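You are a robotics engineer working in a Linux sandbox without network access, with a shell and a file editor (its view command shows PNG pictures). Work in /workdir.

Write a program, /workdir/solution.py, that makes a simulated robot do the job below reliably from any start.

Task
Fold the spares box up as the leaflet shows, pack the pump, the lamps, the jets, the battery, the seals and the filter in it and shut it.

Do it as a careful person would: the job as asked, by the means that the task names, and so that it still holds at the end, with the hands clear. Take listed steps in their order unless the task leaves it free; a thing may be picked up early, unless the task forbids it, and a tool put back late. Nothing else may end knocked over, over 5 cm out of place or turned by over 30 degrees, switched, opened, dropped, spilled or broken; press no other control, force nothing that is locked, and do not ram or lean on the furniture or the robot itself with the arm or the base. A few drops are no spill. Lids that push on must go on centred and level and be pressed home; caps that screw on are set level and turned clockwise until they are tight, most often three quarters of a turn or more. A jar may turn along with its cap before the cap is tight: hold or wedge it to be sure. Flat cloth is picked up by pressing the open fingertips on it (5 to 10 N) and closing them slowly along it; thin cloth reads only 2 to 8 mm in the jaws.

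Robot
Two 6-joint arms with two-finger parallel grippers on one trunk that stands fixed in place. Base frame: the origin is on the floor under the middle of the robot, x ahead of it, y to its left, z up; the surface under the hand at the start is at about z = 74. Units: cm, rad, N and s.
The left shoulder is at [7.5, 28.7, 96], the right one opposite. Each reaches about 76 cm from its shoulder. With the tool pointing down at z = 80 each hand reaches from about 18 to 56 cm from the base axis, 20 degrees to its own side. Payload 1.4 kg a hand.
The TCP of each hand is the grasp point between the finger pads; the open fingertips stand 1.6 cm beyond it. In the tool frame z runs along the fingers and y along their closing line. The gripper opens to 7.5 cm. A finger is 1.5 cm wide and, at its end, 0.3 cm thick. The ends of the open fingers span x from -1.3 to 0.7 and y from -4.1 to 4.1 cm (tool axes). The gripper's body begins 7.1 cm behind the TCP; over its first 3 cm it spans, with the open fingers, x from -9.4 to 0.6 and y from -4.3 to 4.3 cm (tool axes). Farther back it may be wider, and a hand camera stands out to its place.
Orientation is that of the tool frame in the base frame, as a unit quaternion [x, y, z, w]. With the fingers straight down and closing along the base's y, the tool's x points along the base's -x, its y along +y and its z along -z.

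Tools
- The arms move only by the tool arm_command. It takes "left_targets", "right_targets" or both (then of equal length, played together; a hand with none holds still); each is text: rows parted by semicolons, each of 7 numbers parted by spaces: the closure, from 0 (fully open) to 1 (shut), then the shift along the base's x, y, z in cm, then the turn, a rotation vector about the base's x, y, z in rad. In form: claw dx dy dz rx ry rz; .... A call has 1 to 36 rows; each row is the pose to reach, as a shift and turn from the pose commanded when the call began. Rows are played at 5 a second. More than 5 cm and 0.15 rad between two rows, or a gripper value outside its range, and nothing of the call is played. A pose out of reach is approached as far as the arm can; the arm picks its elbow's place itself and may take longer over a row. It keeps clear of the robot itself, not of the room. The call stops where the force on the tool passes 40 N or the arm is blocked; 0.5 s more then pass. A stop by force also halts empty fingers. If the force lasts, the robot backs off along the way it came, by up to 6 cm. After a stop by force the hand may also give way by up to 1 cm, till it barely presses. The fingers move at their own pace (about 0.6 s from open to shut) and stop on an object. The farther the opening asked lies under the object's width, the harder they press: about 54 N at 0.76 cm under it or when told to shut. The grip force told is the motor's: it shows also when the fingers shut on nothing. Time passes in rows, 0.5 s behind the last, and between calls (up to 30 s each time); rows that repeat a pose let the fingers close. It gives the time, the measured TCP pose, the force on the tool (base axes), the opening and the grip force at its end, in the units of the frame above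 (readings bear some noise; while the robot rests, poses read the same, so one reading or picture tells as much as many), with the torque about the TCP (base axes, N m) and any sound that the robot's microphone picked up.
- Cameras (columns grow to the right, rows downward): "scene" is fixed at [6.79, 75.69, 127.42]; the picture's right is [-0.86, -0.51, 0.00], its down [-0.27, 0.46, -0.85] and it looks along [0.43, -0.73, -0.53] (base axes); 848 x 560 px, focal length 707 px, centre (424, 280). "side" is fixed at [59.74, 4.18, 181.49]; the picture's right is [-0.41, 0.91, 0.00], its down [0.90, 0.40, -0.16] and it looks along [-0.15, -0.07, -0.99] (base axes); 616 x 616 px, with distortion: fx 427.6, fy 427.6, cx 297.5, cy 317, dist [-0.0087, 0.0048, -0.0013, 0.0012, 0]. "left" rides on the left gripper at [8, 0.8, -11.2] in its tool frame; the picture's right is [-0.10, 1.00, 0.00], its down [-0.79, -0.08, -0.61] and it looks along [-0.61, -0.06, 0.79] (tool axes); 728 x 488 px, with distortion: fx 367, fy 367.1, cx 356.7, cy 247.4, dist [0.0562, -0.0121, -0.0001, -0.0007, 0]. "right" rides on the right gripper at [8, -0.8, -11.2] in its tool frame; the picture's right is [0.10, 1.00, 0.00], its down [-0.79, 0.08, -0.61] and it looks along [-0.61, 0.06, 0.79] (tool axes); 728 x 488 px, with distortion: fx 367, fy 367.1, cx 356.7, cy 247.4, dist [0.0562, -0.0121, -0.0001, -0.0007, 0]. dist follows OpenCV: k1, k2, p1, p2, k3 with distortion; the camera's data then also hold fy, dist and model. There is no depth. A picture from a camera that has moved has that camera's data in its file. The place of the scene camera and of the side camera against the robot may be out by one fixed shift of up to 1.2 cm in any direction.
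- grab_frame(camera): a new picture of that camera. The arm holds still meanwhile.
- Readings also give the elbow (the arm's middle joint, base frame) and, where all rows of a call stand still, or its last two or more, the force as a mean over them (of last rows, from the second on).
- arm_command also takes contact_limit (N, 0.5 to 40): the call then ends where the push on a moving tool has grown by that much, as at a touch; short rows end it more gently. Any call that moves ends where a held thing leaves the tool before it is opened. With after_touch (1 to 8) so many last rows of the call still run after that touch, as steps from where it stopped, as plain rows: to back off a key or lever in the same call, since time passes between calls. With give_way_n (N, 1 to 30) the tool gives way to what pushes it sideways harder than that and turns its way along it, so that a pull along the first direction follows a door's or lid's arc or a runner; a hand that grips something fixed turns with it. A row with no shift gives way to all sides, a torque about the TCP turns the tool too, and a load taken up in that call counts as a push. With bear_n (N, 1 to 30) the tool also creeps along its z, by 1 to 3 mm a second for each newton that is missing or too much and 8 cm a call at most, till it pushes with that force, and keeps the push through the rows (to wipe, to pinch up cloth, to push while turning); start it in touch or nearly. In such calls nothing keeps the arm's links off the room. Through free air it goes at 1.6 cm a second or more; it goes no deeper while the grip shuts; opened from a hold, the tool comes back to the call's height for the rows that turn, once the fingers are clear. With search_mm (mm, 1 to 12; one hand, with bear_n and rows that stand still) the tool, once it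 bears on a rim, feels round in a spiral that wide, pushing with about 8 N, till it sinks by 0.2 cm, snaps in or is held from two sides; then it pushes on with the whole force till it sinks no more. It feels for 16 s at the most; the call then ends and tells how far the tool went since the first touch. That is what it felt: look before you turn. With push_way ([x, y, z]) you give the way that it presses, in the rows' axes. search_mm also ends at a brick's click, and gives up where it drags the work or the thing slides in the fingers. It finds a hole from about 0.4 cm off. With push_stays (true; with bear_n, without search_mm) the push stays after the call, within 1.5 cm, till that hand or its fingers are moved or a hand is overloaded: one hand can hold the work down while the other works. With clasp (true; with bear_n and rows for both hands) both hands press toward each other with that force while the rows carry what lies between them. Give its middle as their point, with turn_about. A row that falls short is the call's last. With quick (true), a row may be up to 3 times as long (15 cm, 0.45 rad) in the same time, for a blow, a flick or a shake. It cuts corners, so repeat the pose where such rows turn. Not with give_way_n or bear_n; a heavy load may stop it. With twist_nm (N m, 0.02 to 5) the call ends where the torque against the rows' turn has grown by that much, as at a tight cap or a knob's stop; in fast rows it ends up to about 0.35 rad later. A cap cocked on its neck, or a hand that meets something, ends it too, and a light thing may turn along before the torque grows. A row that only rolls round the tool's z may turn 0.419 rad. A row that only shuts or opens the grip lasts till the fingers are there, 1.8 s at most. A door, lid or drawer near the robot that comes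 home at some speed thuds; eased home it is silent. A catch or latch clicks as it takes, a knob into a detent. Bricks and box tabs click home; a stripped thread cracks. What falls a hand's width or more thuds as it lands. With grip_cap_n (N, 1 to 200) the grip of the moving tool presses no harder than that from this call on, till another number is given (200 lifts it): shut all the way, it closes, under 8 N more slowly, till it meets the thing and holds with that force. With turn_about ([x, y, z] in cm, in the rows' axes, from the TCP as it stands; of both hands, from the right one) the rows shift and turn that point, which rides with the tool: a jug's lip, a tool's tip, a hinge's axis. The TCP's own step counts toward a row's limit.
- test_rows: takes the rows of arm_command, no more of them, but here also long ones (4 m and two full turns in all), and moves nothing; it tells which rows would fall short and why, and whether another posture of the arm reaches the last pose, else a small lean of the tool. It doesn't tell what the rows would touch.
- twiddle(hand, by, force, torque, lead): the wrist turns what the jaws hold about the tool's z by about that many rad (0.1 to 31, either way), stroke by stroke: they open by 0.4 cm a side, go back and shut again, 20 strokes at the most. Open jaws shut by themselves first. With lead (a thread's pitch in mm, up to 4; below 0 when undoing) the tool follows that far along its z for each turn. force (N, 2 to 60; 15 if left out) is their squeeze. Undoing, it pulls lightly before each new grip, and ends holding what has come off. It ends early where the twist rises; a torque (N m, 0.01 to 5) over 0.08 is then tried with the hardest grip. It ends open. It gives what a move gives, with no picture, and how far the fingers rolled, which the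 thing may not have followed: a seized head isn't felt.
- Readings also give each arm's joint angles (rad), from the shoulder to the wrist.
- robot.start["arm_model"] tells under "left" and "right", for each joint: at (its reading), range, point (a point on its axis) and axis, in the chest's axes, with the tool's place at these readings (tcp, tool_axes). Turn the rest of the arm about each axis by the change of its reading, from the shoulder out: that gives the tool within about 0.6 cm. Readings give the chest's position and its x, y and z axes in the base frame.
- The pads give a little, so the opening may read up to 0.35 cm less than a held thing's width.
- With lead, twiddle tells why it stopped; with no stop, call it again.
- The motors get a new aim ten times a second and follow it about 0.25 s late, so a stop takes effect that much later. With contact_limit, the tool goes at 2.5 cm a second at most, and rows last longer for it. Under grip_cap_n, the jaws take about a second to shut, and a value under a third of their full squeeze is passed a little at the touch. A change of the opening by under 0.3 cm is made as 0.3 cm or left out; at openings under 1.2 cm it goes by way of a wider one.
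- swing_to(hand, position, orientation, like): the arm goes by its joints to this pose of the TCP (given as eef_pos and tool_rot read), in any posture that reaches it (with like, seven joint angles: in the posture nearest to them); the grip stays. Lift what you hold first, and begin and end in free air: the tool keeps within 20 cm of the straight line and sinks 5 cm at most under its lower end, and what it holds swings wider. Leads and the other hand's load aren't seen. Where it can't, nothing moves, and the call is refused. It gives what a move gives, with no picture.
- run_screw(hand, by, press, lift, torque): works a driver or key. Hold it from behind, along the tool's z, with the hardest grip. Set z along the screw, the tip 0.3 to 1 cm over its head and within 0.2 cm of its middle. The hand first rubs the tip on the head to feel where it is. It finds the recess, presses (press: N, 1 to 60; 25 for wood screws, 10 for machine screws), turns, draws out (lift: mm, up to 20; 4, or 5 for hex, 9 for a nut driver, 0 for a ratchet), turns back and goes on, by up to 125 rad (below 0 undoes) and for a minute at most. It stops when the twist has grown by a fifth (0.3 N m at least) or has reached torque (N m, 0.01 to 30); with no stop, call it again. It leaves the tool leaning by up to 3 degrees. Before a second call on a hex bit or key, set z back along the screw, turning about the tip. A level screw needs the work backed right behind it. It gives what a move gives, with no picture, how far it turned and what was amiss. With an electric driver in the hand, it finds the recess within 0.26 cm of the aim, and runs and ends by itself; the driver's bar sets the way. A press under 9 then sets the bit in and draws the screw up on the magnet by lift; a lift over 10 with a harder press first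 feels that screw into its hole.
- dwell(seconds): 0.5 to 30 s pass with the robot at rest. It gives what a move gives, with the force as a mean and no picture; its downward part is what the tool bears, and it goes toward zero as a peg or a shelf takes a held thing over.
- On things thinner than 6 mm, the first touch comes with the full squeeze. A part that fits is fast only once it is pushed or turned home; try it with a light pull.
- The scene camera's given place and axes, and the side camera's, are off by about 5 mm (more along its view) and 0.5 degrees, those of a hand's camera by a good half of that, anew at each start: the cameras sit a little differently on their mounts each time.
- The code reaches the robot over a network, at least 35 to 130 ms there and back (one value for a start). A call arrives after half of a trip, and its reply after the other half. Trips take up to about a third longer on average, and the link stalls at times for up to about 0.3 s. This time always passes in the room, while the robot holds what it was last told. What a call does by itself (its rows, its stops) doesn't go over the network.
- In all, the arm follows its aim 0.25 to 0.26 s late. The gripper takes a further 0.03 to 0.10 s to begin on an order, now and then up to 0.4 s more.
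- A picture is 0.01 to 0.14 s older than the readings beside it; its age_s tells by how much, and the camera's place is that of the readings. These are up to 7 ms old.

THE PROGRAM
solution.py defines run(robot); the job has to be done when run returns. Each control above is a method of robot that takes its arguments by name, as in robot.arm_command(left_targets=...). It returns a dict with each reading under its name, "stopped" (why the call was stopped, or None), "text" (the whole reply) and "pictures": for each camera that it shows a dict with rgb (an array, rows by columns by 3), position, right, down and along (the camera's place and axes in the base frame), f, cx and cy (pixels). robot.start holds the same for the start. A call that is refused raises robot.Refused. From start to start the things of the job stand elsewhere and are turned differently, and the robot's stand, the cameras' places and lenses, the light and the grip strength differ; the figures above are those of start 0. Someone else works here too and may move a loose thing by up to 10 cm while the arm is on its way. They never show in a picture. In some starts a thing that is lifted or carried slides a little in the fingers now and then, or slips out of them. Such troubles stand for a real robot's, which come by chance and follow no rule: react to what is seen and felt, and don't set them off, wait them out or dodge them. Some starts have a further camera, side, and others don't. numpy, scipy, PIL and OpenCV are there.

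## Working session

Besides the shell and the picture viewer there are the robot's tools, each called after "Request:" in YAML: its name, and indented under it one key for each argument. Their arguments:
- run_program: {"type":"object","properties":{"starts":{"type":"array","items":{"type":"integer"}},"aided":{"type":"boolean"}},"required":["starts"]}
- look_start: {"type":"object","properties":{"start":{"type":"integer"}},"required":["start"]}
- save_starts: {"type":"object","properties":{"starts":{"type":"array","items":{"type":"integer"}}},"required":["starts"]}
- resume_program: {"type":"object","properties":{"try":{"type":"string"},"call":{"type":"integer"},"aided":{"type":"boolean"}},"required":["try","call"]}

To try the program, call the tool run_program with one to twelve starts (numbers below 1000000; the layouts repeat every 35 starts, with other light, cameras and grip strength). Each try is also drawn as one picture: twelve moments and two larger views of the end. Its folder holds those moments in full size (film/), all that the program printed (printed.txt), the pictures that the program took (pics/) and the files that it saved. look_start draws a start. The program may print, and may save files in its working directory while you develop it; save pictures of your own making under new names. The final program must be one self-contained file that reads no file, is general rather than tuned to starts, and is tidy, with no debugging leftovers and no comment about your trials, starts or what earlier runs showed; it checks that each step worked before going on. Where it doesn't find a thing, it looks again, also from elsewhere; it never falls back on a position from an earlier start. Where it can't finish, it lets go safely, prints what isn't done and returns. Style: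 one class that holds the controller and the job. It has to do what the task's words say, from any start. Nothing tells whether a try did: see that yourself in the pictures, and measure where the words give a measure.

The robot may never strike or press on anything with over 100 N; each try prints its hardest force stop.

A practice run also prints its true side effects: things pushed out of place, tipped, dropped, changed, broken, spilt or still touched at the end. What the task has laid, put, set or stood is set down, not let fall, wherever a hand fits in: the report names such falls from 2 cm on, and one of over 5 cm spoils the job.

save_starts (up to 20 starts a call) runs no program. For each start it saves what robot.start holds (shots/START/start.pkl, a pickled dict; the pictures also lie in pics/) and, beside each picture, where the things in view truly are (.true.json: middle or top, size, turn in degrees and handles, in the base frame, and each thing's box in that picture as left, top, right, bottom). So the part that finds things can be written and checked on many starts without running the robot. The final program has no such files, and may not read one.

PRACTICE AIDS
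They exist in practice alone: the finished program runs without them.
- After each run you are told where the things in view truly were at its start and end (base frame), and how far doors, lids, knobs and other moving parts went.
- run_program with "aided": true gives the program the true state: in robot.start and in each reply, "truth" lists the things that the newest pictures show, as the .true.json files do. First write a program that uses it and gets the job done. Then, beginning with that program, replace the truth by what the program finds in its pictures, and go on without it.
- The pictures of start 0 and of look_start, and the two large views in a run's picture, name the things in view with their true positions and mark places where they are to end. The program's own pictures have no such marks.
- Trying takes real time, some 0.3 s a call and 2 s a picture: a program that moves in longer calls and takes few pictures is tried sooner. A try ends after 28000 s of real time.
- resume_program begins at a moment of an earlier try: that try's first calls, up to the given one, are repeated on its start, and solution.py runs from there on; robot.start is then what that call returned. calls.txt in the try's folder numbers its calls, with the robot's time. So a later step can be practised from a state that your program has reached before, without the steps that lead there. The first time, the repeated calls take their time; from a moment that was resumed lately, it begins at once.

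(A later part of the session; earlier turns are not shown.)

```bash
cd /workdir && cat src/a_head.py src/b_arm.py
```

```text
"""Fold the spares box as its leaflet shows, pack the six cartons in it and shut it.

Lengths are in cm, angles in degrees unless they are joint angles, poses are 4 x 4 matrices.
The box frame has its origin on the table under the middle of the box's floor, X across the
blank and Y toward the lid. Where the lid lies to the robot's right, the program works in the
mirror image of the room, so "left" always names the hand on the lid's side.
"""
from functools import partial

import cv2
import numpy as np
from scipy.ndimage import gaussian_filter, map_coordinates
from scipy.optimize import least_squares
from scipy.spatial import ConvexHull
from scipy.spatial.transform import Rotation

HANDS = ("left", "right")
OTHER = {"left": "right", "right": "left"}
JOINTS = [0, 1, 3, 4, 5, 6]
STIFFNESS = np.array([8000, 8000, 8000, 1000, 1000, 1000.0])  # N cm / rad
TABLE = 74.0
CARD = 0.3
OPENING = 7.5
DOWN = np.diag([-1.0, 1.0, -1.0])
TIP = np.array([0.0, 0.0, 1.5])
SET = 0.63  # the share of a fold, beyond its first 8 degrees, that a crease keeps
SETTING = 5.0  # seconds for which a fold is held
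LEANS = (0, 12, 24, 35, 43)
FRONT_GRIP = 3.2  # X of the right hand on the front wall, which leaves room for the left hand beside it
# work: how far the middle of the box should stand from the table's front edge, its least and greatest x, its heading
STATIONS = {
    "far side": (3, 39.0, 40.0, -5),
    "near side": (13, 39.5, 47.0, -5),
    "front": (8, 40.2, 43.0, -5),
    "back ear": (8, 38.0, 41.5, -5),
    "far wing": (6, 39.0, 41.0, -5),
    "near wing": (10.5, 39.5, 45.0, -5),
    "near wing's swing": (10, 43.0, 45.0, 20),
    "lid": (8, 39.0, 42.0, -5),
}
# the shapes in which a box is sought that has moved while one of these creases was worked
GUESSES = {
    "front": [{"front": 10, "top": 0, "inner": 0}, {"front": 88, "top": 88, "inner": 88}],
    "back": [{"back": 0, "lid": 0}, {"back": 45, "lid": 22}, {"back": 88, "lid": 88}],
}
# name: size, the logarithms of its red and blue over its green (None for white), its lane in the box
CARTONS = {
    "pump": ((5.0, 3.6, 2.0), None, -5.4),
    "lamps": ((5.6, 4.0, 1.7), (0.87, -0.36), 0.3),
    "jets": ((5.2, 2.6, 1.8), (-0.35, 0.47), 5.8),
    "battery": ((7.0, 2.2, 2.0), (0.22, 0.63), -5.4),
    "seals": ((4.4, 3.4, 1.7), (-0.62, -0.48), 0.3),
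    "filter": ((4.6, 2.4, 2.1), (0.2, -1.2), 5.8),
}


def _symmetric(half):
    return half + [(-x, y) for x, y in reversed(half)]


def _blank():
    """name: (parent, a point of the crease, the crease's axis, the flat outline)"""
    panels = {
        "floor": (None, (0, 0), (1, 0), _symmetric([(10.15, -8.15), (10.15, 8.15)])),
        "front": ("floor", (0, -8.15), (-1, 0), _symmetric([(10.3, -13.47), (10.3, -8.15)])),
        "top": ("front", (0, -13.47), (-1, 0), _symmetric([(9.9, -14.15), (9.9, -13.47)])),
        "inner": ("top", (0, -14.15), (-1, 0), _symmetric([(9.66, -19.15), (9.88, -14.15)])),
        "back": ("floor", (0, 8.15), (1, 0), _symmetric([(10.15, 8.15), (10.15, 13.46)])),
        "lid": ("back", (0, 13.46), (1, 0), _symmetric([(9.75, 13.46), (9.75, 28.76)])),
        "flap": ("lid", (0, 28.76), (1, 0), _symmetric([(9.24, 28.76), (8.1, 33.2)])),
    }
    ear = [(10.47, 7.83), (15.27, 7.83), (15.27, 11.85), (14.27, 13.72), (10.47, 13.72)]
    wing = [(9.75, 14.1), (10.6, 14.2), (11.5, 14.75), (12.45, 16.0), (13.45, 17.55),
            (14.2, 19.0), (14.2, 26.5), (9.75, 28.2)]
    side = [(10.15, -7.83), (15.45, -7.83), (15.45, 7.83), (10.15, 7.83)]
    for s in (1, -1):
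        panels["side", s] = ("floor", (s * 10.15, 0), (0, -s), [(s * x, y) for x, y in side])
        panels["wing", s] = ("lid", (s * 9.75, 0), (0, -s), [(s * x, y) for x, y in wing])
        for name, e in (("front ear", -1), ("back ear", 1)):
            panels[name, s] = (("side", s), (0, e * 7.83), (e, 0), [(s * x, e * y) for x, y in ear])
    return panels


PANELS = _blank()
CREASES = [name for name in PANELS if name != "floor"]


def _lineage(name):
    return [] if name == "floor" else [name] + _lineage(PANELS[name][0])


CARRIES = np.array([[crease in _lineage(name) for crease in CREASES] for name in PANELS])


class Unfinished(Exception):
    """A step could not be done."""


def unit(v):
    return np.asarray(v, float) / np.linalg.norm(v)


def spin(vector):
    """The rotation matrix of a rotation vector in rad."""
    angle = np.linalg.norm(vector)
    if angle < 1e-12:
        return np.eye(3)
    x, y, z = np.asarray(vector) / angle
    k = np.array([[0, -z, y], [z, 0, -x], [-y, x, 0]])
    return np.eye(3) + np.sin(angle) * k + (1 - np.cos(angle)) * k @ k


def rot(axis, degrees):
    return spin(np.eye(3)["xyz".index(axis)] * np.radians(degrees))


def across(flip, lean):
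    """The tool's axes in a crease's frame: the fingers close across the crease and lean along it."""
    return rot("z", 90 * flip) @ rot("y", -lean) @ DOWN


def rotation_of(axes):
    """The nearest rotation to three given axes."""
    return Rotation.from_matrix(np.array(axes, float).T).as_matrix()


def turn_of(matrix):
    return Rotation.from_matrix(matrix[:3, :3]).as_rotvec()


def pose(position=(0, 0, 0), rotation=np.eye(3), point=(0, 0, 0)):
    """The pose with this rotation that puts its own point at position."""
    result = np.eye(4)
    result[:3, :3] = rotation
    result[:3, 3] = np.asarray(position, float) - rotation @ np.asarray(point, float)
    return result


def about(centre, step):
    """A shift step[:3] and a turn step[3:] about centre."""
    return pose(centre + np.asarray(step[:3]), spin(step[3:]), centre)


def apply(frame, points):
    return np.asarray(points, float) @ frame[:3, :3].T + frame[:3, 3]


def inverse(frame):
    return pose((0, 0, 0), frame[:3, :3].T, frame[:3, 3])


def gap(a, b):
    """The shift and turn that lead from pose b to pose a."""
    return np.r_[a[:3, 3] - b[:3, 3], turn_of(a[:3, :3] @ b[:3, :3].T)]


def shifted(frame, shift):
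    return pose(shift) @ frame


def blend(a, b, share):
    step = gap(b, a) * share
    return pose(a[:3, 3] + step[:3], spin(step[3:]) @ a[:3, :3])


def wrap(degrees, period=360.0):
    return (degrees + period / 2) % period - period / 2


def heading(frame):
    return np.degrees(np.arctan2(frame[1, 0], frame[0, 0]))


def cuboid(xs, ys, zs):
    return np.stack(np.meshgrid(xs, ys, zs, indexing="ij"), -1).reshape(-1, 3).astype(float)


def block(size, step=None):
    """The corners of a carton that stands on its origin, or points on and in it that lie a step apart."""
    return cuboid(*(np.linspace(0, s, 2 + int(s / step) if step else 2) for s in size)) - (size[0] / 2, size[1] / 2, 0)


def table_grid(xs, ys, z):
    return cuboid(xs, ys, (z,)).reshape(len(xs), len(ys), 3)


def gripper_parts(width):
    """Convex lumps of the gripper in the tool frame."""
    parts = [cuboid((-9.5, 0.7), (-4.4, 4.4), (-7.9, -5.6)), cuboid((-7.3, -1.5), (-2.9, 2.9), (-20, -7.9))]
    for s in (1, -1):
        def slab(x, thick, z):
            return cuboid((x, 0.65), (s * width / 2, s * (width / 2 + thick)), (z,))
        parts.append(np.vstack([slab(-0.8, 0.3, 1.6), slab(-3.4, 0.85, -1.0)]))
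        parts.append(np.vstack([slab(-3.4, 0.85, -1.0), slab(-6.3, 1.8, -3.5)]))
        parts.append(np.vstack([slab(-6.3, 1.8, -3.5), slab(-9.6, 2.5, -4.8), slab(-9.6, 2.5, -6.0)]))
    return parts + [cuboid((-2, 9.5), (-1.6, 1.6), (-12.7, -9.7))]


def filled(part):
    """Points on and in a convex lump."""
    return np.unique(np.vstack([part[:, None] + share * (part - part[:, None]) for share in (0.25, 0.5)]).reshape(-1, 3), axis=0)


BODY = np.vstack([filled(part) for part in gripper_parts(OPENING)])
HOUSING = np.vstack([gripper_parts(OPENING)[k] for k in (0, 1, -1)])


def clearance(tool, width, points):
    """About how far the gripper stays from the nearest of these points."""
    local = apply(inverse(tool), points)
    local = local[np.linalg.norm(local, axis=1) < 23]
    planes = [ConvexHull(part).equations for part in gripper_parts(width)]
    return min((local @ plane[:, :3].T + plane[:, 3]).max(1).min(initial=10.0) for plane in planes)


def panel_frames(box, folds):
    """Where each panel's flat outline is carried by the creases."""
    frames = {}
    for name, (parent, point, axis, _) in PANELS.items():
        if parent is None:
            frames[name] = box
        else:
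            turn = np.radians(folds[name]) * np.array([*axis, 0.0])
            frames[name] = frames[parent] @ about(np.array([*point, CARD / 2]), np.r_[0, 0, 0, turn])
    return frames


def within(outline, points, margin=0.0):
    """Which points lie in a convex outline that is grown by margin."""
    corners = np.asarray(outline, float)
    along = np.roll(corners, -1, 0) - corners
    normals = np.c_[along[:, 1], -along[:, 0]] / np.linalg.norm(along, axis=1)[:, None]
    normals *= np.sign(((corners - corners.mean(0)) * normals).sum(1))[:, None]
    return (points[..., :2] @ normals.T - (corners * normals).sum(1) < margin).all(-1)


def project(view, points):
    x, y, z = np.moveaxis(apply(inverse(view["pose"]), points), -1, 0)
    z = np.maximum(z, 0.05)
    x, y = x / z, y / z
    k1, k2, p1, p2, k3 = view["dist"]
    r2 = np.minimum(x * x + y * y, 3.0)
    gain = 1 + r2 * (k1 + r2 * (k2 + r2 * k3))
    x, y = (x * gain + 2 * p1 * x * y + p2 * (r2 + 2 * x * x),
            y * gain + 2 * p2 * x * y + p1 * (r2 + 2 * y * y))
    return np.stack([view["fx"] * x + view["cx"], view["fy"] * y + view["cy"]], -1)


def sample(image, pixels, outside=0.0):
    return map_coordinates(image, [pixels[..., 1], pixels[..., 0]], order=1, cval=outside)


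def peak(scores, offsets):
    """The place and height of each row's maximum, between the samples."""
    rows = np.arange(len(scores))
    best = np.clip(scores.argmax(1), 1, scores.shape[1] - 2)
    a, b, c = scores[rows, best - 1], scores[rows, best], scores[rows, best + 1]
    share = np.clip(0.5 * (a - c) / np.minimum(a - 2 * b + c, -1e-6), -1, 1)
    return offsets[best] + share * (offsets[1] - offsets[0]), b


def _edge_samples():
    """Points along the panels' borders: panel, place, outward normal, the crease that lies there."""
    rows = []
    for index, (name, (_, _, _, outline)) in enumerate(PANELS.items()):
        corners = np.array(outline, float)
        for a, b in zip(corners, np.roll(corners, -1, 0)):
            length = np.linalg.norm(b - a)
            if length < 1.0:
                continue
            normal = unit([b[1] - a[1], a[0] - b[0]])
            normal *= np.sign(normal @ (a - corners.mean(0)))
            crease = -1
            for k, other in enumerate(CREASES):
                parent, point, axis, _ = PANELS[other]
                off = [abs((c[0] - point[0]) * axis[1] - (c[1] - point[1]) * axis[0]) for c in (a, b)]
                if name in (other, parent) and max(off) < 0.05:
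                    crease = k
            for share in np.linspace(0.35 / length, 1 - 0.35 / length, max(2, int(length / 0.6))):
                place = a + share * (b - a)
                tab = name == "inner" and normal[1] < -0.9
                if tab and min(abs(abs(place[0]) - 3.95), abs(abs(place[0]) - 7.25)) < 0.4:
                    continue
                place[1] -= 0.28 * (tab and 4 < abs(place[0]) < 7.2)
                rows.append([index, *place, *normal, crease])
    for x in np.r_[np.arange(4.2, 7.1, 0.4), -np.arange(4.2, 7.1, 0.4)]:
        rows += [[0, x, -7.68, 0, 1, -2], [0, x, -7.22, 0, -1, -2]]
    return np.array(rows)


def _face_samples(outline):
    low, high = np.min(outline, 0), np.max(outline, 0)
    points = cuboid(*(np.linspace(a, b, 2 + int(b - a)) for a, b in zip(low, high)), (CARD / 2,))
    return points[within(outline, points, 0.2)]


EDGES = _edge_samples()
FACES = {name: _face_samples(panel[3]) for name, panel in PANELS.items()}


class SparesBoxJob:
    """The controller of both arms, their cameras, and the job."""

    def __init__(self, robot):
        self.robot = robot
        self.reading = robot.start
        self.fixed = [name for name in ("scene", "side") if name in robot.start["pictures"]]
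        self.mirror = 1
        self.model_arms()
        self.command = {hand: self.chain[hand]["tool"] for hand in HANDS}
        self.closure = {hand: 1 - self.width(hand) / OPENING for hand in HANDS}
        self.push = {hand: np.zeros(6) for hand in HANDS}
        self.arm_error = {hand: np.zeros(9) for hand in HANDS}
        self.lens_error = {name: np.eye(4) for name in (*HANDS, *self.fixed)}
        self.drift = {hand: np.eye(4) for hand in HANDS}
        self.box = np.eye(4)
        self.folds = dict.fromkeys(CREASES, 0.0)
        self.working = self.locked = ()
        self.watcher = None
        self.table = None
        self.cartons = {}
        self.clicks = 0

    # ---------------------------------------------------------------- the robot, and its mirror image

    def mirrored(self, frame):
        flip = np.diag([1, self.mirror, 1, 1.0])
        return flip @ frame @ flip

    def limb(self, name):
        """The robot's own name for a hand or a camera."""
        return name if self.mirror > 0 else OTHER.get(name, name)

    def swap_sides(self):
        """Go on in the mirror image of the room, in which the lid lies to the left."""
        self.mirror = -1
        self.model_arms()
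        self.command = {hand: self.mirrored(self.command[self.limb(hand)]) for hand in HANDS}
        self.closure = {hand: self.closure[self.limb(hand)] for hand in HANDS}
        self.box = self.mirrored(self.box) @ pose(rotation=rot("z", 180))

    def model_arms(self):
        start, flip = self.robot.start, np.array([1, self.mirror, 1])
        chest = pose(start["chest position"], rotation_of(start["chest axes"]))
        self.chain, self.mount = {}, {}
        for hand in HANDS:
            model = start["arm_model"][self.limb(hand)]
            axes = np.array(model["axis"])[JOINTS] @ chest[:3, :3].T * flip * self.mirror
            self.chain[hand] = {
                "at": np.array(model["at"])[JOINTS],
                "range": np.array(model["range"])[JOINTS],
                "points": apply(chest, np.array(model["point"])[JOINTS]) * flip,
                "axes": axes / np.linalg.norm(axes, axis=1)[:, None],
                "tool": self.mirrored(chest @ pose(model["tcp"], rotation_of(model["tool_axes"]))),
                "sense": 1 if self.limb(hand) == "right" else -1,
            }
            self.mount[hand] = inverse(self.chain[hand]["tool"]) @ self.camera_pose(start["pictures"][self.limb(hand)])

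    def joints(self, hand):
        return np.array(self.reading[self.limb(hand) + "_joint angles"])[JOINTS]

    def width(self, hand):
        return self.reading[self.limb(hand) + "_width"]

    def take(self, reading):
        self.reading = reading
        self.clicks += reading["text"].count("click")

    def rest(self, seconds):
        self.take(self.robot.dwell(seconds=seconds))

    # ---------------------------------------------------------------- kinematics

    def forward(self, hand, joints):
        """The tool's pose, and a point and the axis of each joint."""
        chain, frame, points, axes = self.chain[hand], np.eye(4), [], []
        for point, axis, angle in zip(chain["points"], chain["axes"], joints - chain["at"]):
            points.append(apply(frame, point))
            axes.append(frame[:3, :3] @ axis)
            frame = frame @ pose(point, spin(axis * angle), point)
        return frame @ chain["tool"], np.array(points), np.array(axes)

    def solve(self, hand, target, joints, error=0.0, limits=None):
        """Joint angles that come nearest to a pose, and by how much they miss it."""
        weights, (low, high) = np.array([1, 1, 1, 20, 20, 20.0]), limits or self.chain[hand]["range"].T
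        for _ in range(40):
            tool, points, axes = self.forward(hand, joints + error)
            miss = gap(target, tool) * weights
            if np.linalg.norm(miss) < 2e-3:
                break
            slope = np.vstack([np.cross(axes, tool[:3, 3] - points).T, axes.T]) * weights[:, None]
            for _ in range(3):
                step = np.linalg.solve(slope.T @ slope + 0.5 * np.eye(6), slope.T @ miss)
                barred = ((joints <= low) & (step < 0)) | ((joints >= high) & (step > 0))
                if not barred.any():
                    break
                slope *= ~barred
            before = joints
            joints = np.clip(joints + step / max(1.0, abs(step).max() / 0.3), low, high)
            if abs(joints - before).max() < 1e-4:
                break
        return joints, np.linalg.norm(miss)

    def joint_error(self, hand, joints, error=None):
        """How far the links stand from the motors' readings: a fixed offset and a sag under their weight."""
        error = self.arm_error[hand] if error is None else error
        tool, points, axes = self.forward(hand, joints)
        masses = np.array([points[2], points[3], apply(tool, (-4, 0, -12))])
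        result = error[:6].copy()
        for k in (1, 2, 3):
            result[k] += error[5 + k] * np.cross(masses[k - 1:] - points[k], (0, 0, -0.01)).sum(0) @ axes[k]
        return result

    def real(self, hand, joints=None):
        """Where the tool truly is at these readings."""
        joints = self.joints(hand) if joints is None else joints
        return self.drift[hand] @ self.forward(hand, joints + self.joint_error(hand, joints))[0]

    def aim(self, hand):
        """Where the tool would truly be if it kept to its command."""
        joints = commanded = self.solve(hand, self.command[hand], self.joints(hand))[0]
        for _ in range(4):
            joints = commanded - self.lean(hand, joints, self.push[hand])
        return self.real(hand, joints)

    def lean(self, hand, joints, force):
        """How far the joints give way under a force that the fingertips exert."""
        tool, points, axes = self.forward(hand, joints)
        return ((np.cross(apply(tool, TIP) - points, force[:3]) + force[3:]) * axes).sum(1) / STIFFNESS

    def bearable(self, hand, joints, force):
        """As much of a force as the arm can exert before it trails its command so far that it counts as blocked."""
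        trail = gap(self.forward(hand, joints + self.lean(hand, joints, force))[0], self.forward(hand, joints)[0])
        return force / max(1.0, np.linalg.norm(trail[:3]) / 9.0)

    def motor_angles(self, hand, target, joints, spare=0.01):
        """Readings that bring the tool truly nearest to target, with spare left to each joint's ends, and their miss."""
        low, high = self.chain[hand]["range"].T
        limits = np.maximum(low + spare, (-9, -9, 0.36 + 3 * spare, -9, -9, -9)), high - spare
        for _ in range(2):
            joints, miss = self.solve(hand, inverse(self.drift[hand]) @ target, joints, self.joint_error(hand, joints), limits)
            if miss > 6:
                break
        return joints, miss

    def posture(self, hand, target, spare=0.01):
        return self.motor_angles(hand, target, np.array([0.3 * self.chain[hand]["sense"], 0.7, 1.4, 0.8, 1.57, 0.0]), spare)

    def reaches(self, hand, target):
        body = apply(target, BODY)
        if ((body[:, 0] < 17.8) & (body[:, 2] > 81) & (body[:, 2] < 94)).any():
            return False
        return apply(target, HOUSING)[:, 2].min() > TABLE + 0.6 and self.posture(hand, target, 0.045)[1] < 0.05

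    def bearing(self, hand, point):
        """The direction in which an arm reaches out to a point."""
        x, y = (np.asarray(point) - self.chain[hand]["points"][0])[:2]
        return np.degrees(np.arctan2(y, x))

    def above(self, hand, target, rise):
        """The pose so much higher, leaning, turned or drawn in as far as the arm's reach asks."""
        tip = apply(target, TIP) + (0, 0, rise)
        outward = rot("z", self.bearing(hand, tip))[:, 0]
        for turn in (0, 8, -8):
            for lean in (0, 4, 8, 12, 17, 23, 30, 40, -8, -16):
                for back in (0, 0.2 * rise):
                    rotation = spin(np.radians(lean) * np.cross(outward, (0, 0, 1))) @ rot("z", turn) @ target[:3, :3]
                    if self.reaches(hand, pose(tip - back * outward, rotation, TIP)):
                        return pose(tip - back * outward, rotation, TIP)
        raise Unfinished(f"the {hand} hand can't get above {np.round(target[:3, 3])}")

    # ---------------------------------------------------------------- motion

    def rows(self, hand, path, step, elbow_pace=np.inf):
        """Commands and closures along a path of true poses.

        A number in the path sets the closure. A pose may be paired with a force that the fingertips
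        are to exert there: the soft joints are then aimed that much beyond it. In one row the elbow
        turns by no more than elbow_pace times its bend: a nearly straight arm sways when it is hurried."""
        here, closure, push = self.aim(hand), self.closure[hand], self.push[hand]
        joints = self.solve(hand, self.command[hand], self.joints(hand))[0]
        joints = joints - self.lean(hand, joints, push)
        rows, command = [], self.command[hand]
        for entry in path:
            if np.isscalar(entry):
                closure = entry
                continue
            target, force = (entry[0], np.r_[entry[1], 0, 0, 0][:6]) if isinstance(entry, tuple) else (entry, np.zeros(6))
            change = np.linalg.norm((force - push) / (1, 1, 1, 24, 24, 24))
            way = self.way(hand, here, joints, target, step, change)
            elbow = np.maximum([angles[2] for angles in (joints, *way)], 0.4)
            for k, joints in enumerate(way, 1):
                exerted = self.bearable(hand, joints, push + k / len(way) * (force - push))
                last, command = command, self.forward(hand, joints + self.lean(hand, joints, exerted))[0]
                lengths = np.linalg.norm(gap(command, last).reshape(2, 3), axis=1) / (4.9, 0.148)
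                count = 1 + int(max(*lengths, abs(np.log(elbow[k] / elbow[k - 1])) / elbow_pace))
                rows += [(blend(last, command, part / count), closure, exerted) for part in range(1, count + 1)]
            here, push = target, force
        if not rows or np.isscalar(path[-1]):
            rows += [(command, closure, push)] * 2
        return rows

    def way(self, hand, here, joints, target, step, change):
        """Joint angles row by row: along the straight line where the arm can follow it, else by the joints."""
        def shares(shift, turn):
            count = int(np.ceil(max(1, (shift + 0.25 * change) / step, turn / min(0.125, 0.06 * step) + change / 4)))
            return np.arange(1, count + 1) / count

        straight = [joints]
        for share in shares(*np.linalg.norm(gap(target, here).reshape(2, 3), axis=1)):
            step_angles, miss = self.motor_angles(hand, blend(here, target, share), straight[-1])
            straight.append(step_angles)
            if miss > 1.0:
                break
        else:
            return straight[1:]
        goal, miss = self.posture(hand, target)
        if miss > 4.0:
            raise Unfinished(f"the {hand} hand can't reach {np.round(target[:3, 3])}")
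        poses = [self.forward(hand, joints + share * (goal - joints))[0] for share in np.linspace(0, 1, 11)]
        pace = 10 * np.max([np.linalg.norm(gap(a, b).reshape(2, 3), axis=1) for a, b in zip(poses, poses[1:])], 0)
        return [joints + share * (goal - joints) for share in shares(*pace)]

    def play(self, rows, **options):
        """Play rows of one hand or both; tells whether they were stopped."""
        length = max(map(len, rows.values()))
        rows = {hand: part + part[-1:] * (length - len(part)) for hand, part in rows.items()}
        for first in range(0, length, 36):
            texts = {}
            for hand, part in rows.items():
                start = self.mirrored(self.command[hand])
                texts[self.limb(hand) + "_targets"] = ";".join(
                    " ".join(f"{value:.4f}" for value in (np.clip(closure, 0, 1), *gap(self.mirrored(target), start)))
                    for target, closure, _ in part[first:first + 36])
            self.take(self.robot.arm_command(**texts, **options))
            self.watcher = None
            for hand, part in rows.items():
                self.command[hand], self.closure[hand], self.push[hand] = part[first:first + 36][-1]
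            for hand in HANDS:
                if self.reading["stopped"] or self.limb(hand) + " hand out of reach" in self.reading["text"]:
                    self.command[hand], self.push[hand] = self.forward(hand, self.joints(hand))[0], np.zeros(6)
            if self.reading["stopped"]:
                return True
        return False

    def take_stock(self, hand):
        """In free air the tool comes to rest at its command, unless a stop has changed that unnoticed."""
        def astray():
            return np.linalg.norm(gap(self.command[hand], self.forward(hand, self.joints(hand))[0]) * (1, 1, 1, 15, 15, 15))

        if astray() > 0.6:
            self.rest(1)
        if astray() > 0.9:
            self.command[hand] = self.forward(hand, self.joints(hand))[0]

    def move(self, hand, *path, step=3.5, **options):
        return self.play({hand: self.rows(hand, path, step, 0.11)}, **options)

    def move_both(self, paths, step=3.5, **options):
        return self.play({hand: self.rows(hand, path, step) for hand, path in paths.items()}, **options)

    def obstacles(self, but=None):
        """Points on the box and on the cartons."""
        points = [apply(frame, FACES[name]) for name, frame in panel_frames(self.box, self.folds).items()]
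        return np.vstack(points + [apply(carton["pose"], block(carton["size"], 0.8))
                                   for name, carton in self.cartons.items() if name != but])

    def travel(self, hand, target, closure, *then, lowest=8.0):
        """Go to target over the top of everything on the way; fingers that are to open let go first."""
        if self.closure[hand] == 1 > closure:
            self.release(hand, self.aim(hand))
        here = self.aim(hand)
        if np.linalg.norm(gap(here, target) * (1, 1, 0, 6, 6, 6)) < 3:
            return self.move(hand, closure, target, *then)
        start, end, points = apply(here, TIP), apply(target, TIP), self.obstacles()
        way = (end - start)[:2]
        share = np.clip((points - start)[:, :2] @ way / (way @ way + 1e-6), 0, 1)
        near = np.linalg.norm((points - start)[:, :2] - share[:, None] * way, axis=1) < 13
        level = max(TABLE + lowest, points[near, 2].max(initial=0) + 3.0)
        out, over = ([self.above(hand, place, level - tip[2])] * 2 if tip[2] < level - 0.5 else []
                     for place, tip in ((here, start), (target, end)))
        unload = [here] if self.push[hand].any() else []
        return self.move(hand, *unload, *out, closure, *over, target, *then)

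    def home(self, hand):
        return pose((30, 30 if hand == "left" else -30, TABLE + 26), DOWN)

    def park(self, hand):
        if np.linalg.norm(gap(self.aim(hand), self.home(hand))[:3]) > 3:
            self.travel(hand, self.home(hand), 0, lowest=12)
            self.take_stock(hand)

    def settle(self, hand, target, tolerance=0.15, axes=(1, 1, 1)):
        """Make up for the joints' friction until the fingertips are at target."""
        for _ in range(3):
            miss = (apply(target, TIP) - apply(self.real(hand), TIP)) * axes
            if np.linalg.norm(miss) < tolerance or np.linalg.norm(miss) > 1.5:
                break
            self.move(hand, shifted(self.aim(hand), miss))

    def lower(self, hand, target, height):
        """Come to rest right over target, then go straight down to it."""
        over = self.above(hand, target, height)
        self.settle(hand, over, axes=(1, 1, 0))
        return self.move(hand, shifted(target, gap(self.aim(hand), over)[:3] * (1, 1, 0)), step=1.2)
```

```bash
cd /workdir && cat src/d_things.py src/f_pack.py src/g_job.py
```

```text
    # ---------------------------------------------------------------- the table and the cartons in pictures

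    def laid_flat(self, view, grid):
        """The logarithm of a picture's colours at the points of a grid, and which of them it shows."""
        pixels = project(view, grid).astype(np.float32)
        seen = (cv2.remap(view["clear"], pixels, None, cv2.INTER_LINEAR) > 0.99) & (apply(inverse(view["pose"]), grid)[..., 2] > 1)
        return np.log(cv2.remap(view["rgb"], pixels, None, cv2.INTER_LINEAR) + 6), seen

    def find_table(self, views):
        """The table's front edge and its two ends: the first straight lines on the way out from the blank."""
        xs, ys = np.arange(14, 60, 0.4), np.arange(-72, 72, 0.4)
        steps = [[], []]
        for view in views:
            colour, seen = self.laid_flat(view, table_grid(xs, ys, TABLE))
            seen &= cv2.dilate((colour[..., 0] - colour[..., 2] > 0.2).astype(np.uint8), np.ones((5, 5))) == 0
            for axis in (0, 1):
                step = np.linalg.norm(np.roll(colour, 1, axis) - np.roll(colour, -1, axis), axis=2)
                step = cv2.dilate(step, np.ones((3, 1) if axis == 0 else (1, 3)))
                steps[axis].append(np.where(np.roll(seen, 2, axis) & np.roll(seen, -2, axis), step > 0.13, np.nan))

        def first(places, marks):
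            count = np.isfinite(marks).sum(0)
            ends = np.flatnonzero((count < 15) | (np.nansum(marks, 0) > 0.55 * count))
            return places[ends[0] if len(ends) else -1]

        near = xs < self.box[0, 3] + 5
        front = first(xs[near][::-1], np.hstack(steps[0]).T[np.tile(abs(ys) < 50, len(views))][:, near][:, ::-1])
        marks = np.vstack([step[xs > front + 2] for step in steps[1]])
        blank = self.obstacles()[:, 1]
        right, left = ys < min(-35, blank.min() - 3), ys > max(35, blank.max() + 3)
        return front - 0.7, first(ys[right][::-1], marks[:, right][:, ::-1]), first(ys[left], marks[:, left])

    def patches(self, view, name):
        """The patches of a carton's colour over the table: their points, and which of these border on something hidden."""
        if "grid" not in view:
            front, right, left = self.table
            view["grid"] = table_grid(np.arange(front, 86, 0.16), np.arange(right - 1, left + 1, 0.16), TABLE + 1.5)
            colour, view["seen"] = self.laid_flat(view, view["grid"])
            chroma, level = colour[..., ::2] - colour[..., 1:2], colour.mean(2)
            grey = view["seen"] & (np.linalg.norm(chroma, axis=2) < 0.2)
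            grey &= abs(level - np.percentile(level[grey], 35)) < 0.3 if grey.sum() > 100 else True
            white, usual = (np.median(chroma[grey], 0), np.median(level[grey])) if grey.sum() > 100 else (0, level.mean())
            weight, total = (cv2.blur(cv2.blur((grey * x).astype(np.float32), (75, 75)), (75, 75)) for x in (1, level - usual))
            view["chroma"], view["level"] = chroma - white, level - usual - total / (weight + 0.02)
        hue, strength = CARTONS[name][1], np.linalg.norm(view["chroma"], axis=2)
        if hue is None:
            # On the table it is told by its brightness; in the shade of the box it is the only grey thing.
            boxed = (abs(apply(inverse(self.box), view["grid"])[..., :2]) < (9.3, 7.6)).all(2) & bool(self.locked)
            mask = (strength < 0.17) & (view["level"] > np.where(boxed, -0.4, 0.36))
        else:
            mask = (view["chroma"] @ unit(hue) > 0.972 * strength) & (strength > 0.38 * np.linalg.norm(hue) - 0.06)
        mask = cv2.morphologyEx((mask & view["seen"]).astype(np.uint8), cv2.MORPH_CLOSE, np.ones((5, 5)))
        count, labels, stats, _ = cv2.connectedComponentsWithStats(cv2.morphologyEx(mask, cv2.MORPH_OPEN, np.ones((4, 4))))
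        cut = cv2.dilate((~view["seen"]).astype(np.uint8), np.ones((7, 7))) > 0
        return [(view["grid"][labels == k], cut[labels == k]) for k in range(1, count) if 3.5 < stats[k, 4] * 0.16 ** 2 < 70]

    def fit_carton(self, view, name, points, cut, size):
        """The pose of a carton of this size whose outline fits a patch, and the misfit."""
        eye, corners = view["pose"][:3, 3], block(size)
        angles = np.arange(32) * np.pi / 16
        ways = np.array([np.cos(angles), np.sin(angles), 0 * angles])
        whole = ~cut[(points @ ways).argmax(0)]
        reach = (points @ ways).max(0) + 0.05

        def placed(x):
            frame = pose((*x[:2], TABLE), rot("z", x[2]))
            return shifted(frame, (0, 0, CARD * self.in_box(frame)))

        def misses(x):
            rays = apply(placed(x), corners) - eye
            extent = (eye + rays * (points[0, 2] - eye[2]) / rays[:, 2:]) @ ways
            top, outer = extent[1::2].max(0), extent.max(0)
            likely = top if CARTONS[name][1] is None else outer
            miss = reach - np.clip(reach, top, outer) + 0.25 * (reach - likely)
            return np.where(whole, miss, np.maximum(miss, 0))

        fits = [least_squares(misses, np.r_[points.mean(0)[:2], yaw], loss="soft_l1", f_scale=0.15, x_scale=(1, 1, 25), max_nfev=15)
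                for yaw in (0, 45, 90, 135)]
        best = min(fits, key=lambda fit: fit.cost)
        return placed(best.x), np.sqrt(np.mean(best.fun ** 2)) + 0.5 * (1 - whole.mean())

    def spot(self, view, name):
        """A carton as one view shows it, lying flat or on its edge, or None."""
        length, width, height = CARTONS[name][0]
        found = []
        for points, cut in self.patches(view, name):
            for size, odd in (((length, width, height), 0.0), ((length, height, width), 0.15)):
                frame, misfit = self.fit_carton(view, name, points, cut, size)
                found.append({"pose": frame, "size": size, "misfit": misfit + odd})
                if misfit < 0.2 or misfit > 1.5:
                    break
        best = min(found, key=lambda carton: carton["misfit"], default=None)
        return best if best and best["misfit"] < 0.7 else None

    def in_box(self, frame):
        x, y, _ = apply(inverse(self.box), frame[:3, 3])
        return bool(self.locked and abs(x) < 10 and abs(y) < 7.6)

    def note_cartons(self, views, names=CARTONS):
        """Take over where these views show the cartons; tells which were seen."""
        seen = set()
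        for name in names:
            found = [(carton["misfit"] + np.linalg.norm(gap(view["pose"], carton["pose"])[:3]) / 300, carton)
                     for view in views for carton in [self.spot(view, name)] if carton]
            if found:
                doubt, carton = min(found, key=lambda entry: entry[0])
                if doubt < 0.65:
                    self.cartons[name] = carton
                    seen.add(name)
        return seen

    def search(self, name):
        """Look for a carton with the fixed cameras, then with each hand's from several places."""
        for hand in HANDS:
            self.park(hand)
        if self.note_cartons([self.view(camera) for camera in (*self.fixed, *HANDS)], [name]):
            return
        last = self.cartons[name]["pose"][1, 3] if name in self.cartons else 0
        for hand in HANDS if last > 0 else HANDS[::-1]:
            way = 1 if hand == "left" else -1
            for x, y, turn, lean in ((36, 46, 0, 0), (54, 44, 0, 25), (54, 20, -10, 30), (36, 16, -30, 0), (40, 34, -80, 0)):
                self.travel(hand, pose((x, way * y, TABLE + 22), rot("z", way * turn) @ rot("y", -lean) @ DOWN), 0)
                if self.note_cartons([self.view(hand)], [name]):
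                    return self.park(hand)
            self.park(hand)
        raise Unfinished(f"the {name} isn't to be seen")

    # ---------------------------------------------------------------- moving the cartons

    def grips(self, size, rough):
        """Ways to take a carton, in its own frame, the easiest first: (tool pose, span between the fingers)."""
        options = []
        for lean, height in ((0, 0.6), (10, 0.6), (20, 0.7), (30, 0.7), (39, 0.8), (46, 0.9), (51, 1.1), (-12, 0.6), (-22, 0.7), (-32, 0.8)):
            for turn in (0, 180, 90, 270):
                deep, wide = size[:2] if turn % 180 == 0 else size[1::-1]
                for skew in (0, 12, -12, 25, -25, 38, -38) if rough and lean > 35 else (0,):
                    span = wide * np.cos(np.radians(skew)) + min(deep, 4) * abs(np.sin(np.radians(skew)))
                    for back in (0, deep / 5, deep / 2.7) if rough and lean > 35 else (0,):
                        frame = rot("z", turn + skew)
                        grip = pose(frame @ (-back, 0, height), frame @ rot("y", -lean) @ DOWN, TIP)
                        if span < 6.1:
                            options.append((0.03 * abs(lean) + 0.05 * abs(skew) + back + 0.7 * (turn % 180 > 0), grip, span))
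        return [option[1:] for option in sorted(options, key=lambda option: option[0])]

    def is_free(self, name, place, margin):
        """Whether a carton at this pose keeps a margin from the others."""
        points = apply(place, block(self.cartons[name]["size"], 0.8))
        return not any((abs(apply(inverse(other["pose"]), points)[:, :2]) < np.array(other["size"][:2]) / 2 + margin).all(1).any()
                       for key, other in self.cartons.items() if key != name)

    def box_places(self, leeway, name, hand):
        """Poses for a carton in the box, its own place first: the left hand fills the back row, the right the front."""
        length, width, _ = self.cartons[name]["size"]
        own = np.array([CARTONS[name][2], 6.7 - length / 2 if hand == "left" else length / 2 - 6.2, CARD])
        spots = cuboid(np.linspace(width / 2 - 7.4, 7.4 - width / 2, 9), np.linspace(length / 2 - 6.2, 6.7 - length / 2, 5), (CARD,))
        spots = sorted([own, *spots, *(own + cuboid((-0.5, 0, 0.5), (-0.5, 0.5), (0,)))], key=lambda spot: np.linalg.norm(spot - own))
        places = [self.box @ pose(spot, rot("z", 90)) for spot in spots if np.linalg.norm(spot - own) < leeway]
        places = [place for place in places if self.is_free(name, place, 0.3)][:8]
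        return lambda grip: [place @ pose(rotation=rot("z", turn)) for place in places for turn in (0, 180)]

    def table_places(self, name, hand):
        """Poses for a carton on the table, aside from the work and handy for its arm."""
        front, right, left = self.table
        spots = cuboid(np.arange(max(front + 6, 27), 62, 2), np.arange(right + 5, left - 4.9, 1.5), (TABLE,))
        spots = spots[~self.in_the_way(spots, 4.0) & ((abs(spots[:, 1]) > 32) | (spots[:, 0] < 44))]
        for key, other in self.cartons.items():
            spots = spots[(np.linalg.norm(spots - other["pose"][:3, 3], axis=1) > 7.5) | (key == name)]
        reach = np.linalg.norm((spots - self.chain[hand]["points"][0])[:, :2], axis=1)
        cost = np.maximum(reach - 42, 0) + 0.25 * np.linalg.norm(spots - self.cartons[name]["pose"][:3, 3], axis=1)
        spots = spots[np.argsort(cost)][reach[np.argsort(cost)] < 56][:60:3]
        return lambda grip: [pose(spot, rot("z", self.bearing(hand, spot) + turn + 180 - heading(grip)))
                             for turn in (0, 40, -40) for spot in spots]

    def in_the_way(self, points, margin):
        """Which points lie where the blank and the hands beside it will be."""
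        if self.locked:
            return within(_symmetric([(13, -14.0), (13, 26.0)]), apply(inverse(self.box), points), margin)
        room = _symmetric([(11, -25.0), (19, -17.0), (19, 29.0), (11, 37.5)])
        stands = [self.station(work) for work in ("far side", "near side")][::self.mirror]
        way = [blend(self.box, stands[0], share) for share in np.linspace(0, 1, 6)]
        return np.any([within(room, apply(inverse(frame), points), margin) for frame in way + stands], 0)

    def plan_move(self, name, leeway=None):
        """A hand, a grip and a goal for a carton, or None: on the table, or within leeway of its own place in the box."""
        carton, points = self.cartons[name], self.obstacles(name)
        points = points[points[:, 2] > TABLE + 0.45]
        distances = {hand: np.linalg.norm((carton["pose"][:3, 3] - self.chain[hand]["points"][0])[:2]) for hand in HANDS}
        for hand in sorted(HANDS, key=distances.get):
            places = self.box_places(leeway, name, hand) if leeway else self.table_places(name, hand)
            for grip, span in self.grips(carton["size"], not leeway) if distances[hand] < 75 else ():
                pick = carton["pose"] @ grip
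                if np.linalg.norm((apply(pick, (0, 0, -22)) - self.chain[hand]["points"][0])[:2]) > 58 or not self.reaches(hand, pick):
                    continue
                opening = next((w for w in np.minimum(span + np.array([3, 2, 1.2]), OPENING) if clearance(pick, w, points) > 0.3), None)
                for goal in places(grip) if opening else ():
                    if clearance(goal @ grip, span + 0.8, points) > 0.15 and self.reaches(hand, goal @ grip):
                        return {"hand": hand, "grip": grip, "span": span, "opening": opening, "goal": goal}
        return None

    def close_in(self, name, leeway):
        """Go over a carton and look at it until it lies as the plan takes it to."""
        for _ in range(6):
            plan = (leeway and self.plan_move(name, leeway)) or self.plan_move(name)
            if plan is None:
                raise Unfinished(f"there is no way to take the {name}")
            hand, before = plan["hand"], self.cartons[name]
            self.park(OTHER[hand])
            self.travel(hand, self.above(hand, before["pose"] @ plan["grip"], 8), 0)
            self.take_stock(hand)
            if not self.note_cartons([self.view(hand)], [name]):
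                self.search(name)
                continue
            carton = self.cartons[name]
            turn = wrap(heading(carton["pose"]) - heading(before["pose"]), 180)
            carton["pose"] = pose(carton["pose"][:3, 3], rot("z", heading(before["pose"]) + turn))
            if (abs(turn) < 10 and np.linalg.norm(gap(carton["pose"], before["pose"])[:3]) < 1.5 and carton["size"] == before["size"]
                    and self.reaches(hand, carton["pose"] @ plan["grip"])):
                return plan
        raise Unfinished(f"the {name} can't be made out")

    def move_carton(self, name, leeway=None):
        """Carry a carton into the box, or else to a handy place on the table, and see where it lies then."""
        plan = self.close_in(name, leeway)
        hand, grip, goal = plan["hand"], plan["grip"], plan["goal"]
        pick = self.cartons[name]["pose"] @ grip
        self.move(hand, 1 - plan["opening"] / OPENING, self.above(hand, pick, 5), self.above(hand, pick, 2.2), step=2)
        self.lower(hand, pick, 2.2)
        self.move(hand, 1, grip_cap_n=30)
        carton = self.cartons.pop(name)
        try:
            if self.carry_carton(hand, goal @ grip):
                carton["pose"] = goal
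        except Unfinished:
            self.carry_carton(hand, pick)
        self.cartons[name] = carton
        self.move(hand, 1 - (max(self.width(hand), 1.5) + 1.0) / OPENING)
        self.move(hand, self.above(hand, self.aim(hand), max(2, TABLE + 10 - apply(self.aim(hand), TIP)[2])))
        self.move(hand, 0)
        if not self.note_cartons([self.view(hand)], [name]):
            self.search(name)

    def carry_carton(self, hand, put):
        """Set what a hand holds down at put; tells whether it stayed in the fingers."""
        def holds():
            return self.width(hand) > 1.0

        boxed = self.in_box(put)
        hover = self.above(hand, put, 8.5 if boxed else 3)
        for _ in range(3):
            if not holds() or not self.travel(hand, hover, 1, lowest=5):
                break
        if holds() and boxed:
            before = self.box
            self.look(hand)
            put = self.box @ inverse(before) @ put
            self.move(hand, self.above(hand, put, 8.5), self.above(hand, put, 2.6), step=2)
        if not holds():
            return False
        self.lower(hand, shifted(put, (0, 0, -0.3)), 2.9)
        return holds()

    def clear_table(self):
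        """Set aside the cartons that lie where the folding will go on."""
        for name in CARTONS:
            if name not in self.cartons:
                self.search(name)
        for _ in range(14):
            names = [name for name, carton in self.cartons.items()
                     if self.in_the_way(apply(carton["pose"], block(carton["size"])), 0.0).any()]
            if not names:
                return
            self.move_carton(next((name for name in names if self.plan_move(name)), names[0]))
        raise Unfinished("the cartons stay in the way")

    def pack(self, name):
        for leeway in (1.3, 1.3, 3, 20, 20, 20):
            self.move_carton(name, leeway)
            if self.in_box(self.cartons[name]["pose"]):
                return
        raise Unfinished(f"the {name} doesn't get into the box")

    def check_packing(self):
        """Look into the box and pack again what isn't seen there."""
        for _ in range(4):
            self.park("left")
            seen = set()
            for x in (-4, 2):
                self.travel("right", self.box @ pose((x, -2, 13), DOWN), 0)
                seen |= self.note_cartons(self.look("right")[:1], [name for name in CARTONS if name not in seen])
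            missing = [name for name in CARTONS if name not in seen or not self.in_box(self.cartons[name]["pose"])]
            for name in missing:
                self.search(name)
            missing = [name for name in missing if not self.in_box(self.cartons[name]["pose"])]
            if not missing:
                return
            for name in missing:
                self.pack(name)
        raise Unfinished("the cartons don't stay in the box")

    # ---------------------------------------------------------------- the job

    def steps(self):
        """The job in the leaflet's order; the sides are named as the leaflet names them."""
        yield "finding the blank and the cartons", self.survey
        yield "making room on the table", self.clear_table
        sides = ((self.mirror, "right"), (-self.mirror, "left"))
        for side, word in sides:
            yield f"the {word} side", partial(self.raise_flap, ("side", side))
            yield f"the {word} front ear", partial(self.fold_ear, ("front ear", side))
        yield "the front wall with its top and the inner wall", self.fold_front
        for side, word in sides:
            yield f"the {word} back ear", partial(self.fold_ear, ("back ear", side))
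        for side, word in sides:
            yield f"the {word} wing", partial(self.raise_flap, ("wing", side))
        yield "the lid's flap", self.fold_flap
        yield "the back wall", self.raise_back
        for name in CARTONS:
            yield f"packing the {name}", partial(self.pack, name)
        yield "seeing that all is packed", self.check_packing
        yield "shutting the lid", self.shut_lid

    def withdraw(self):
        """Let go of the work and take both hands clear of it."""
        for hand in HANDS:
            try:
                self.park(hand)
            except (Unfinished, self.robot.Refused) as trouble:
                print(f"The {hand} hand stays where it is: {trouble}")

    def attempt(self, step):
        """Do a step; if it fails, stand back, look at the box afresh and do it once more."""
        try:
            step()
        except (Unfinished, self.robot.Refused) as trouble:
            print(f"Once more, since {trouble}.")
            self.withdraw()
            if self.table is not None:
                self.travel("right", self.overlook("right", 18), 0)
                self.look("right")
            step()

    def run(self):
        steps = self.steps()
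        for title, step in steps:
            try:
                self.attempt(step)
            except (Unfinished, self.robot.Refused) as trouble:
                print(f"Stopped: {trouble}. Not done: {'; '.join([title] + [title for title, _ in steps])}.")
                break
        else:
            print("The box is folded, packed and shut.")
        self.withdraw()
```

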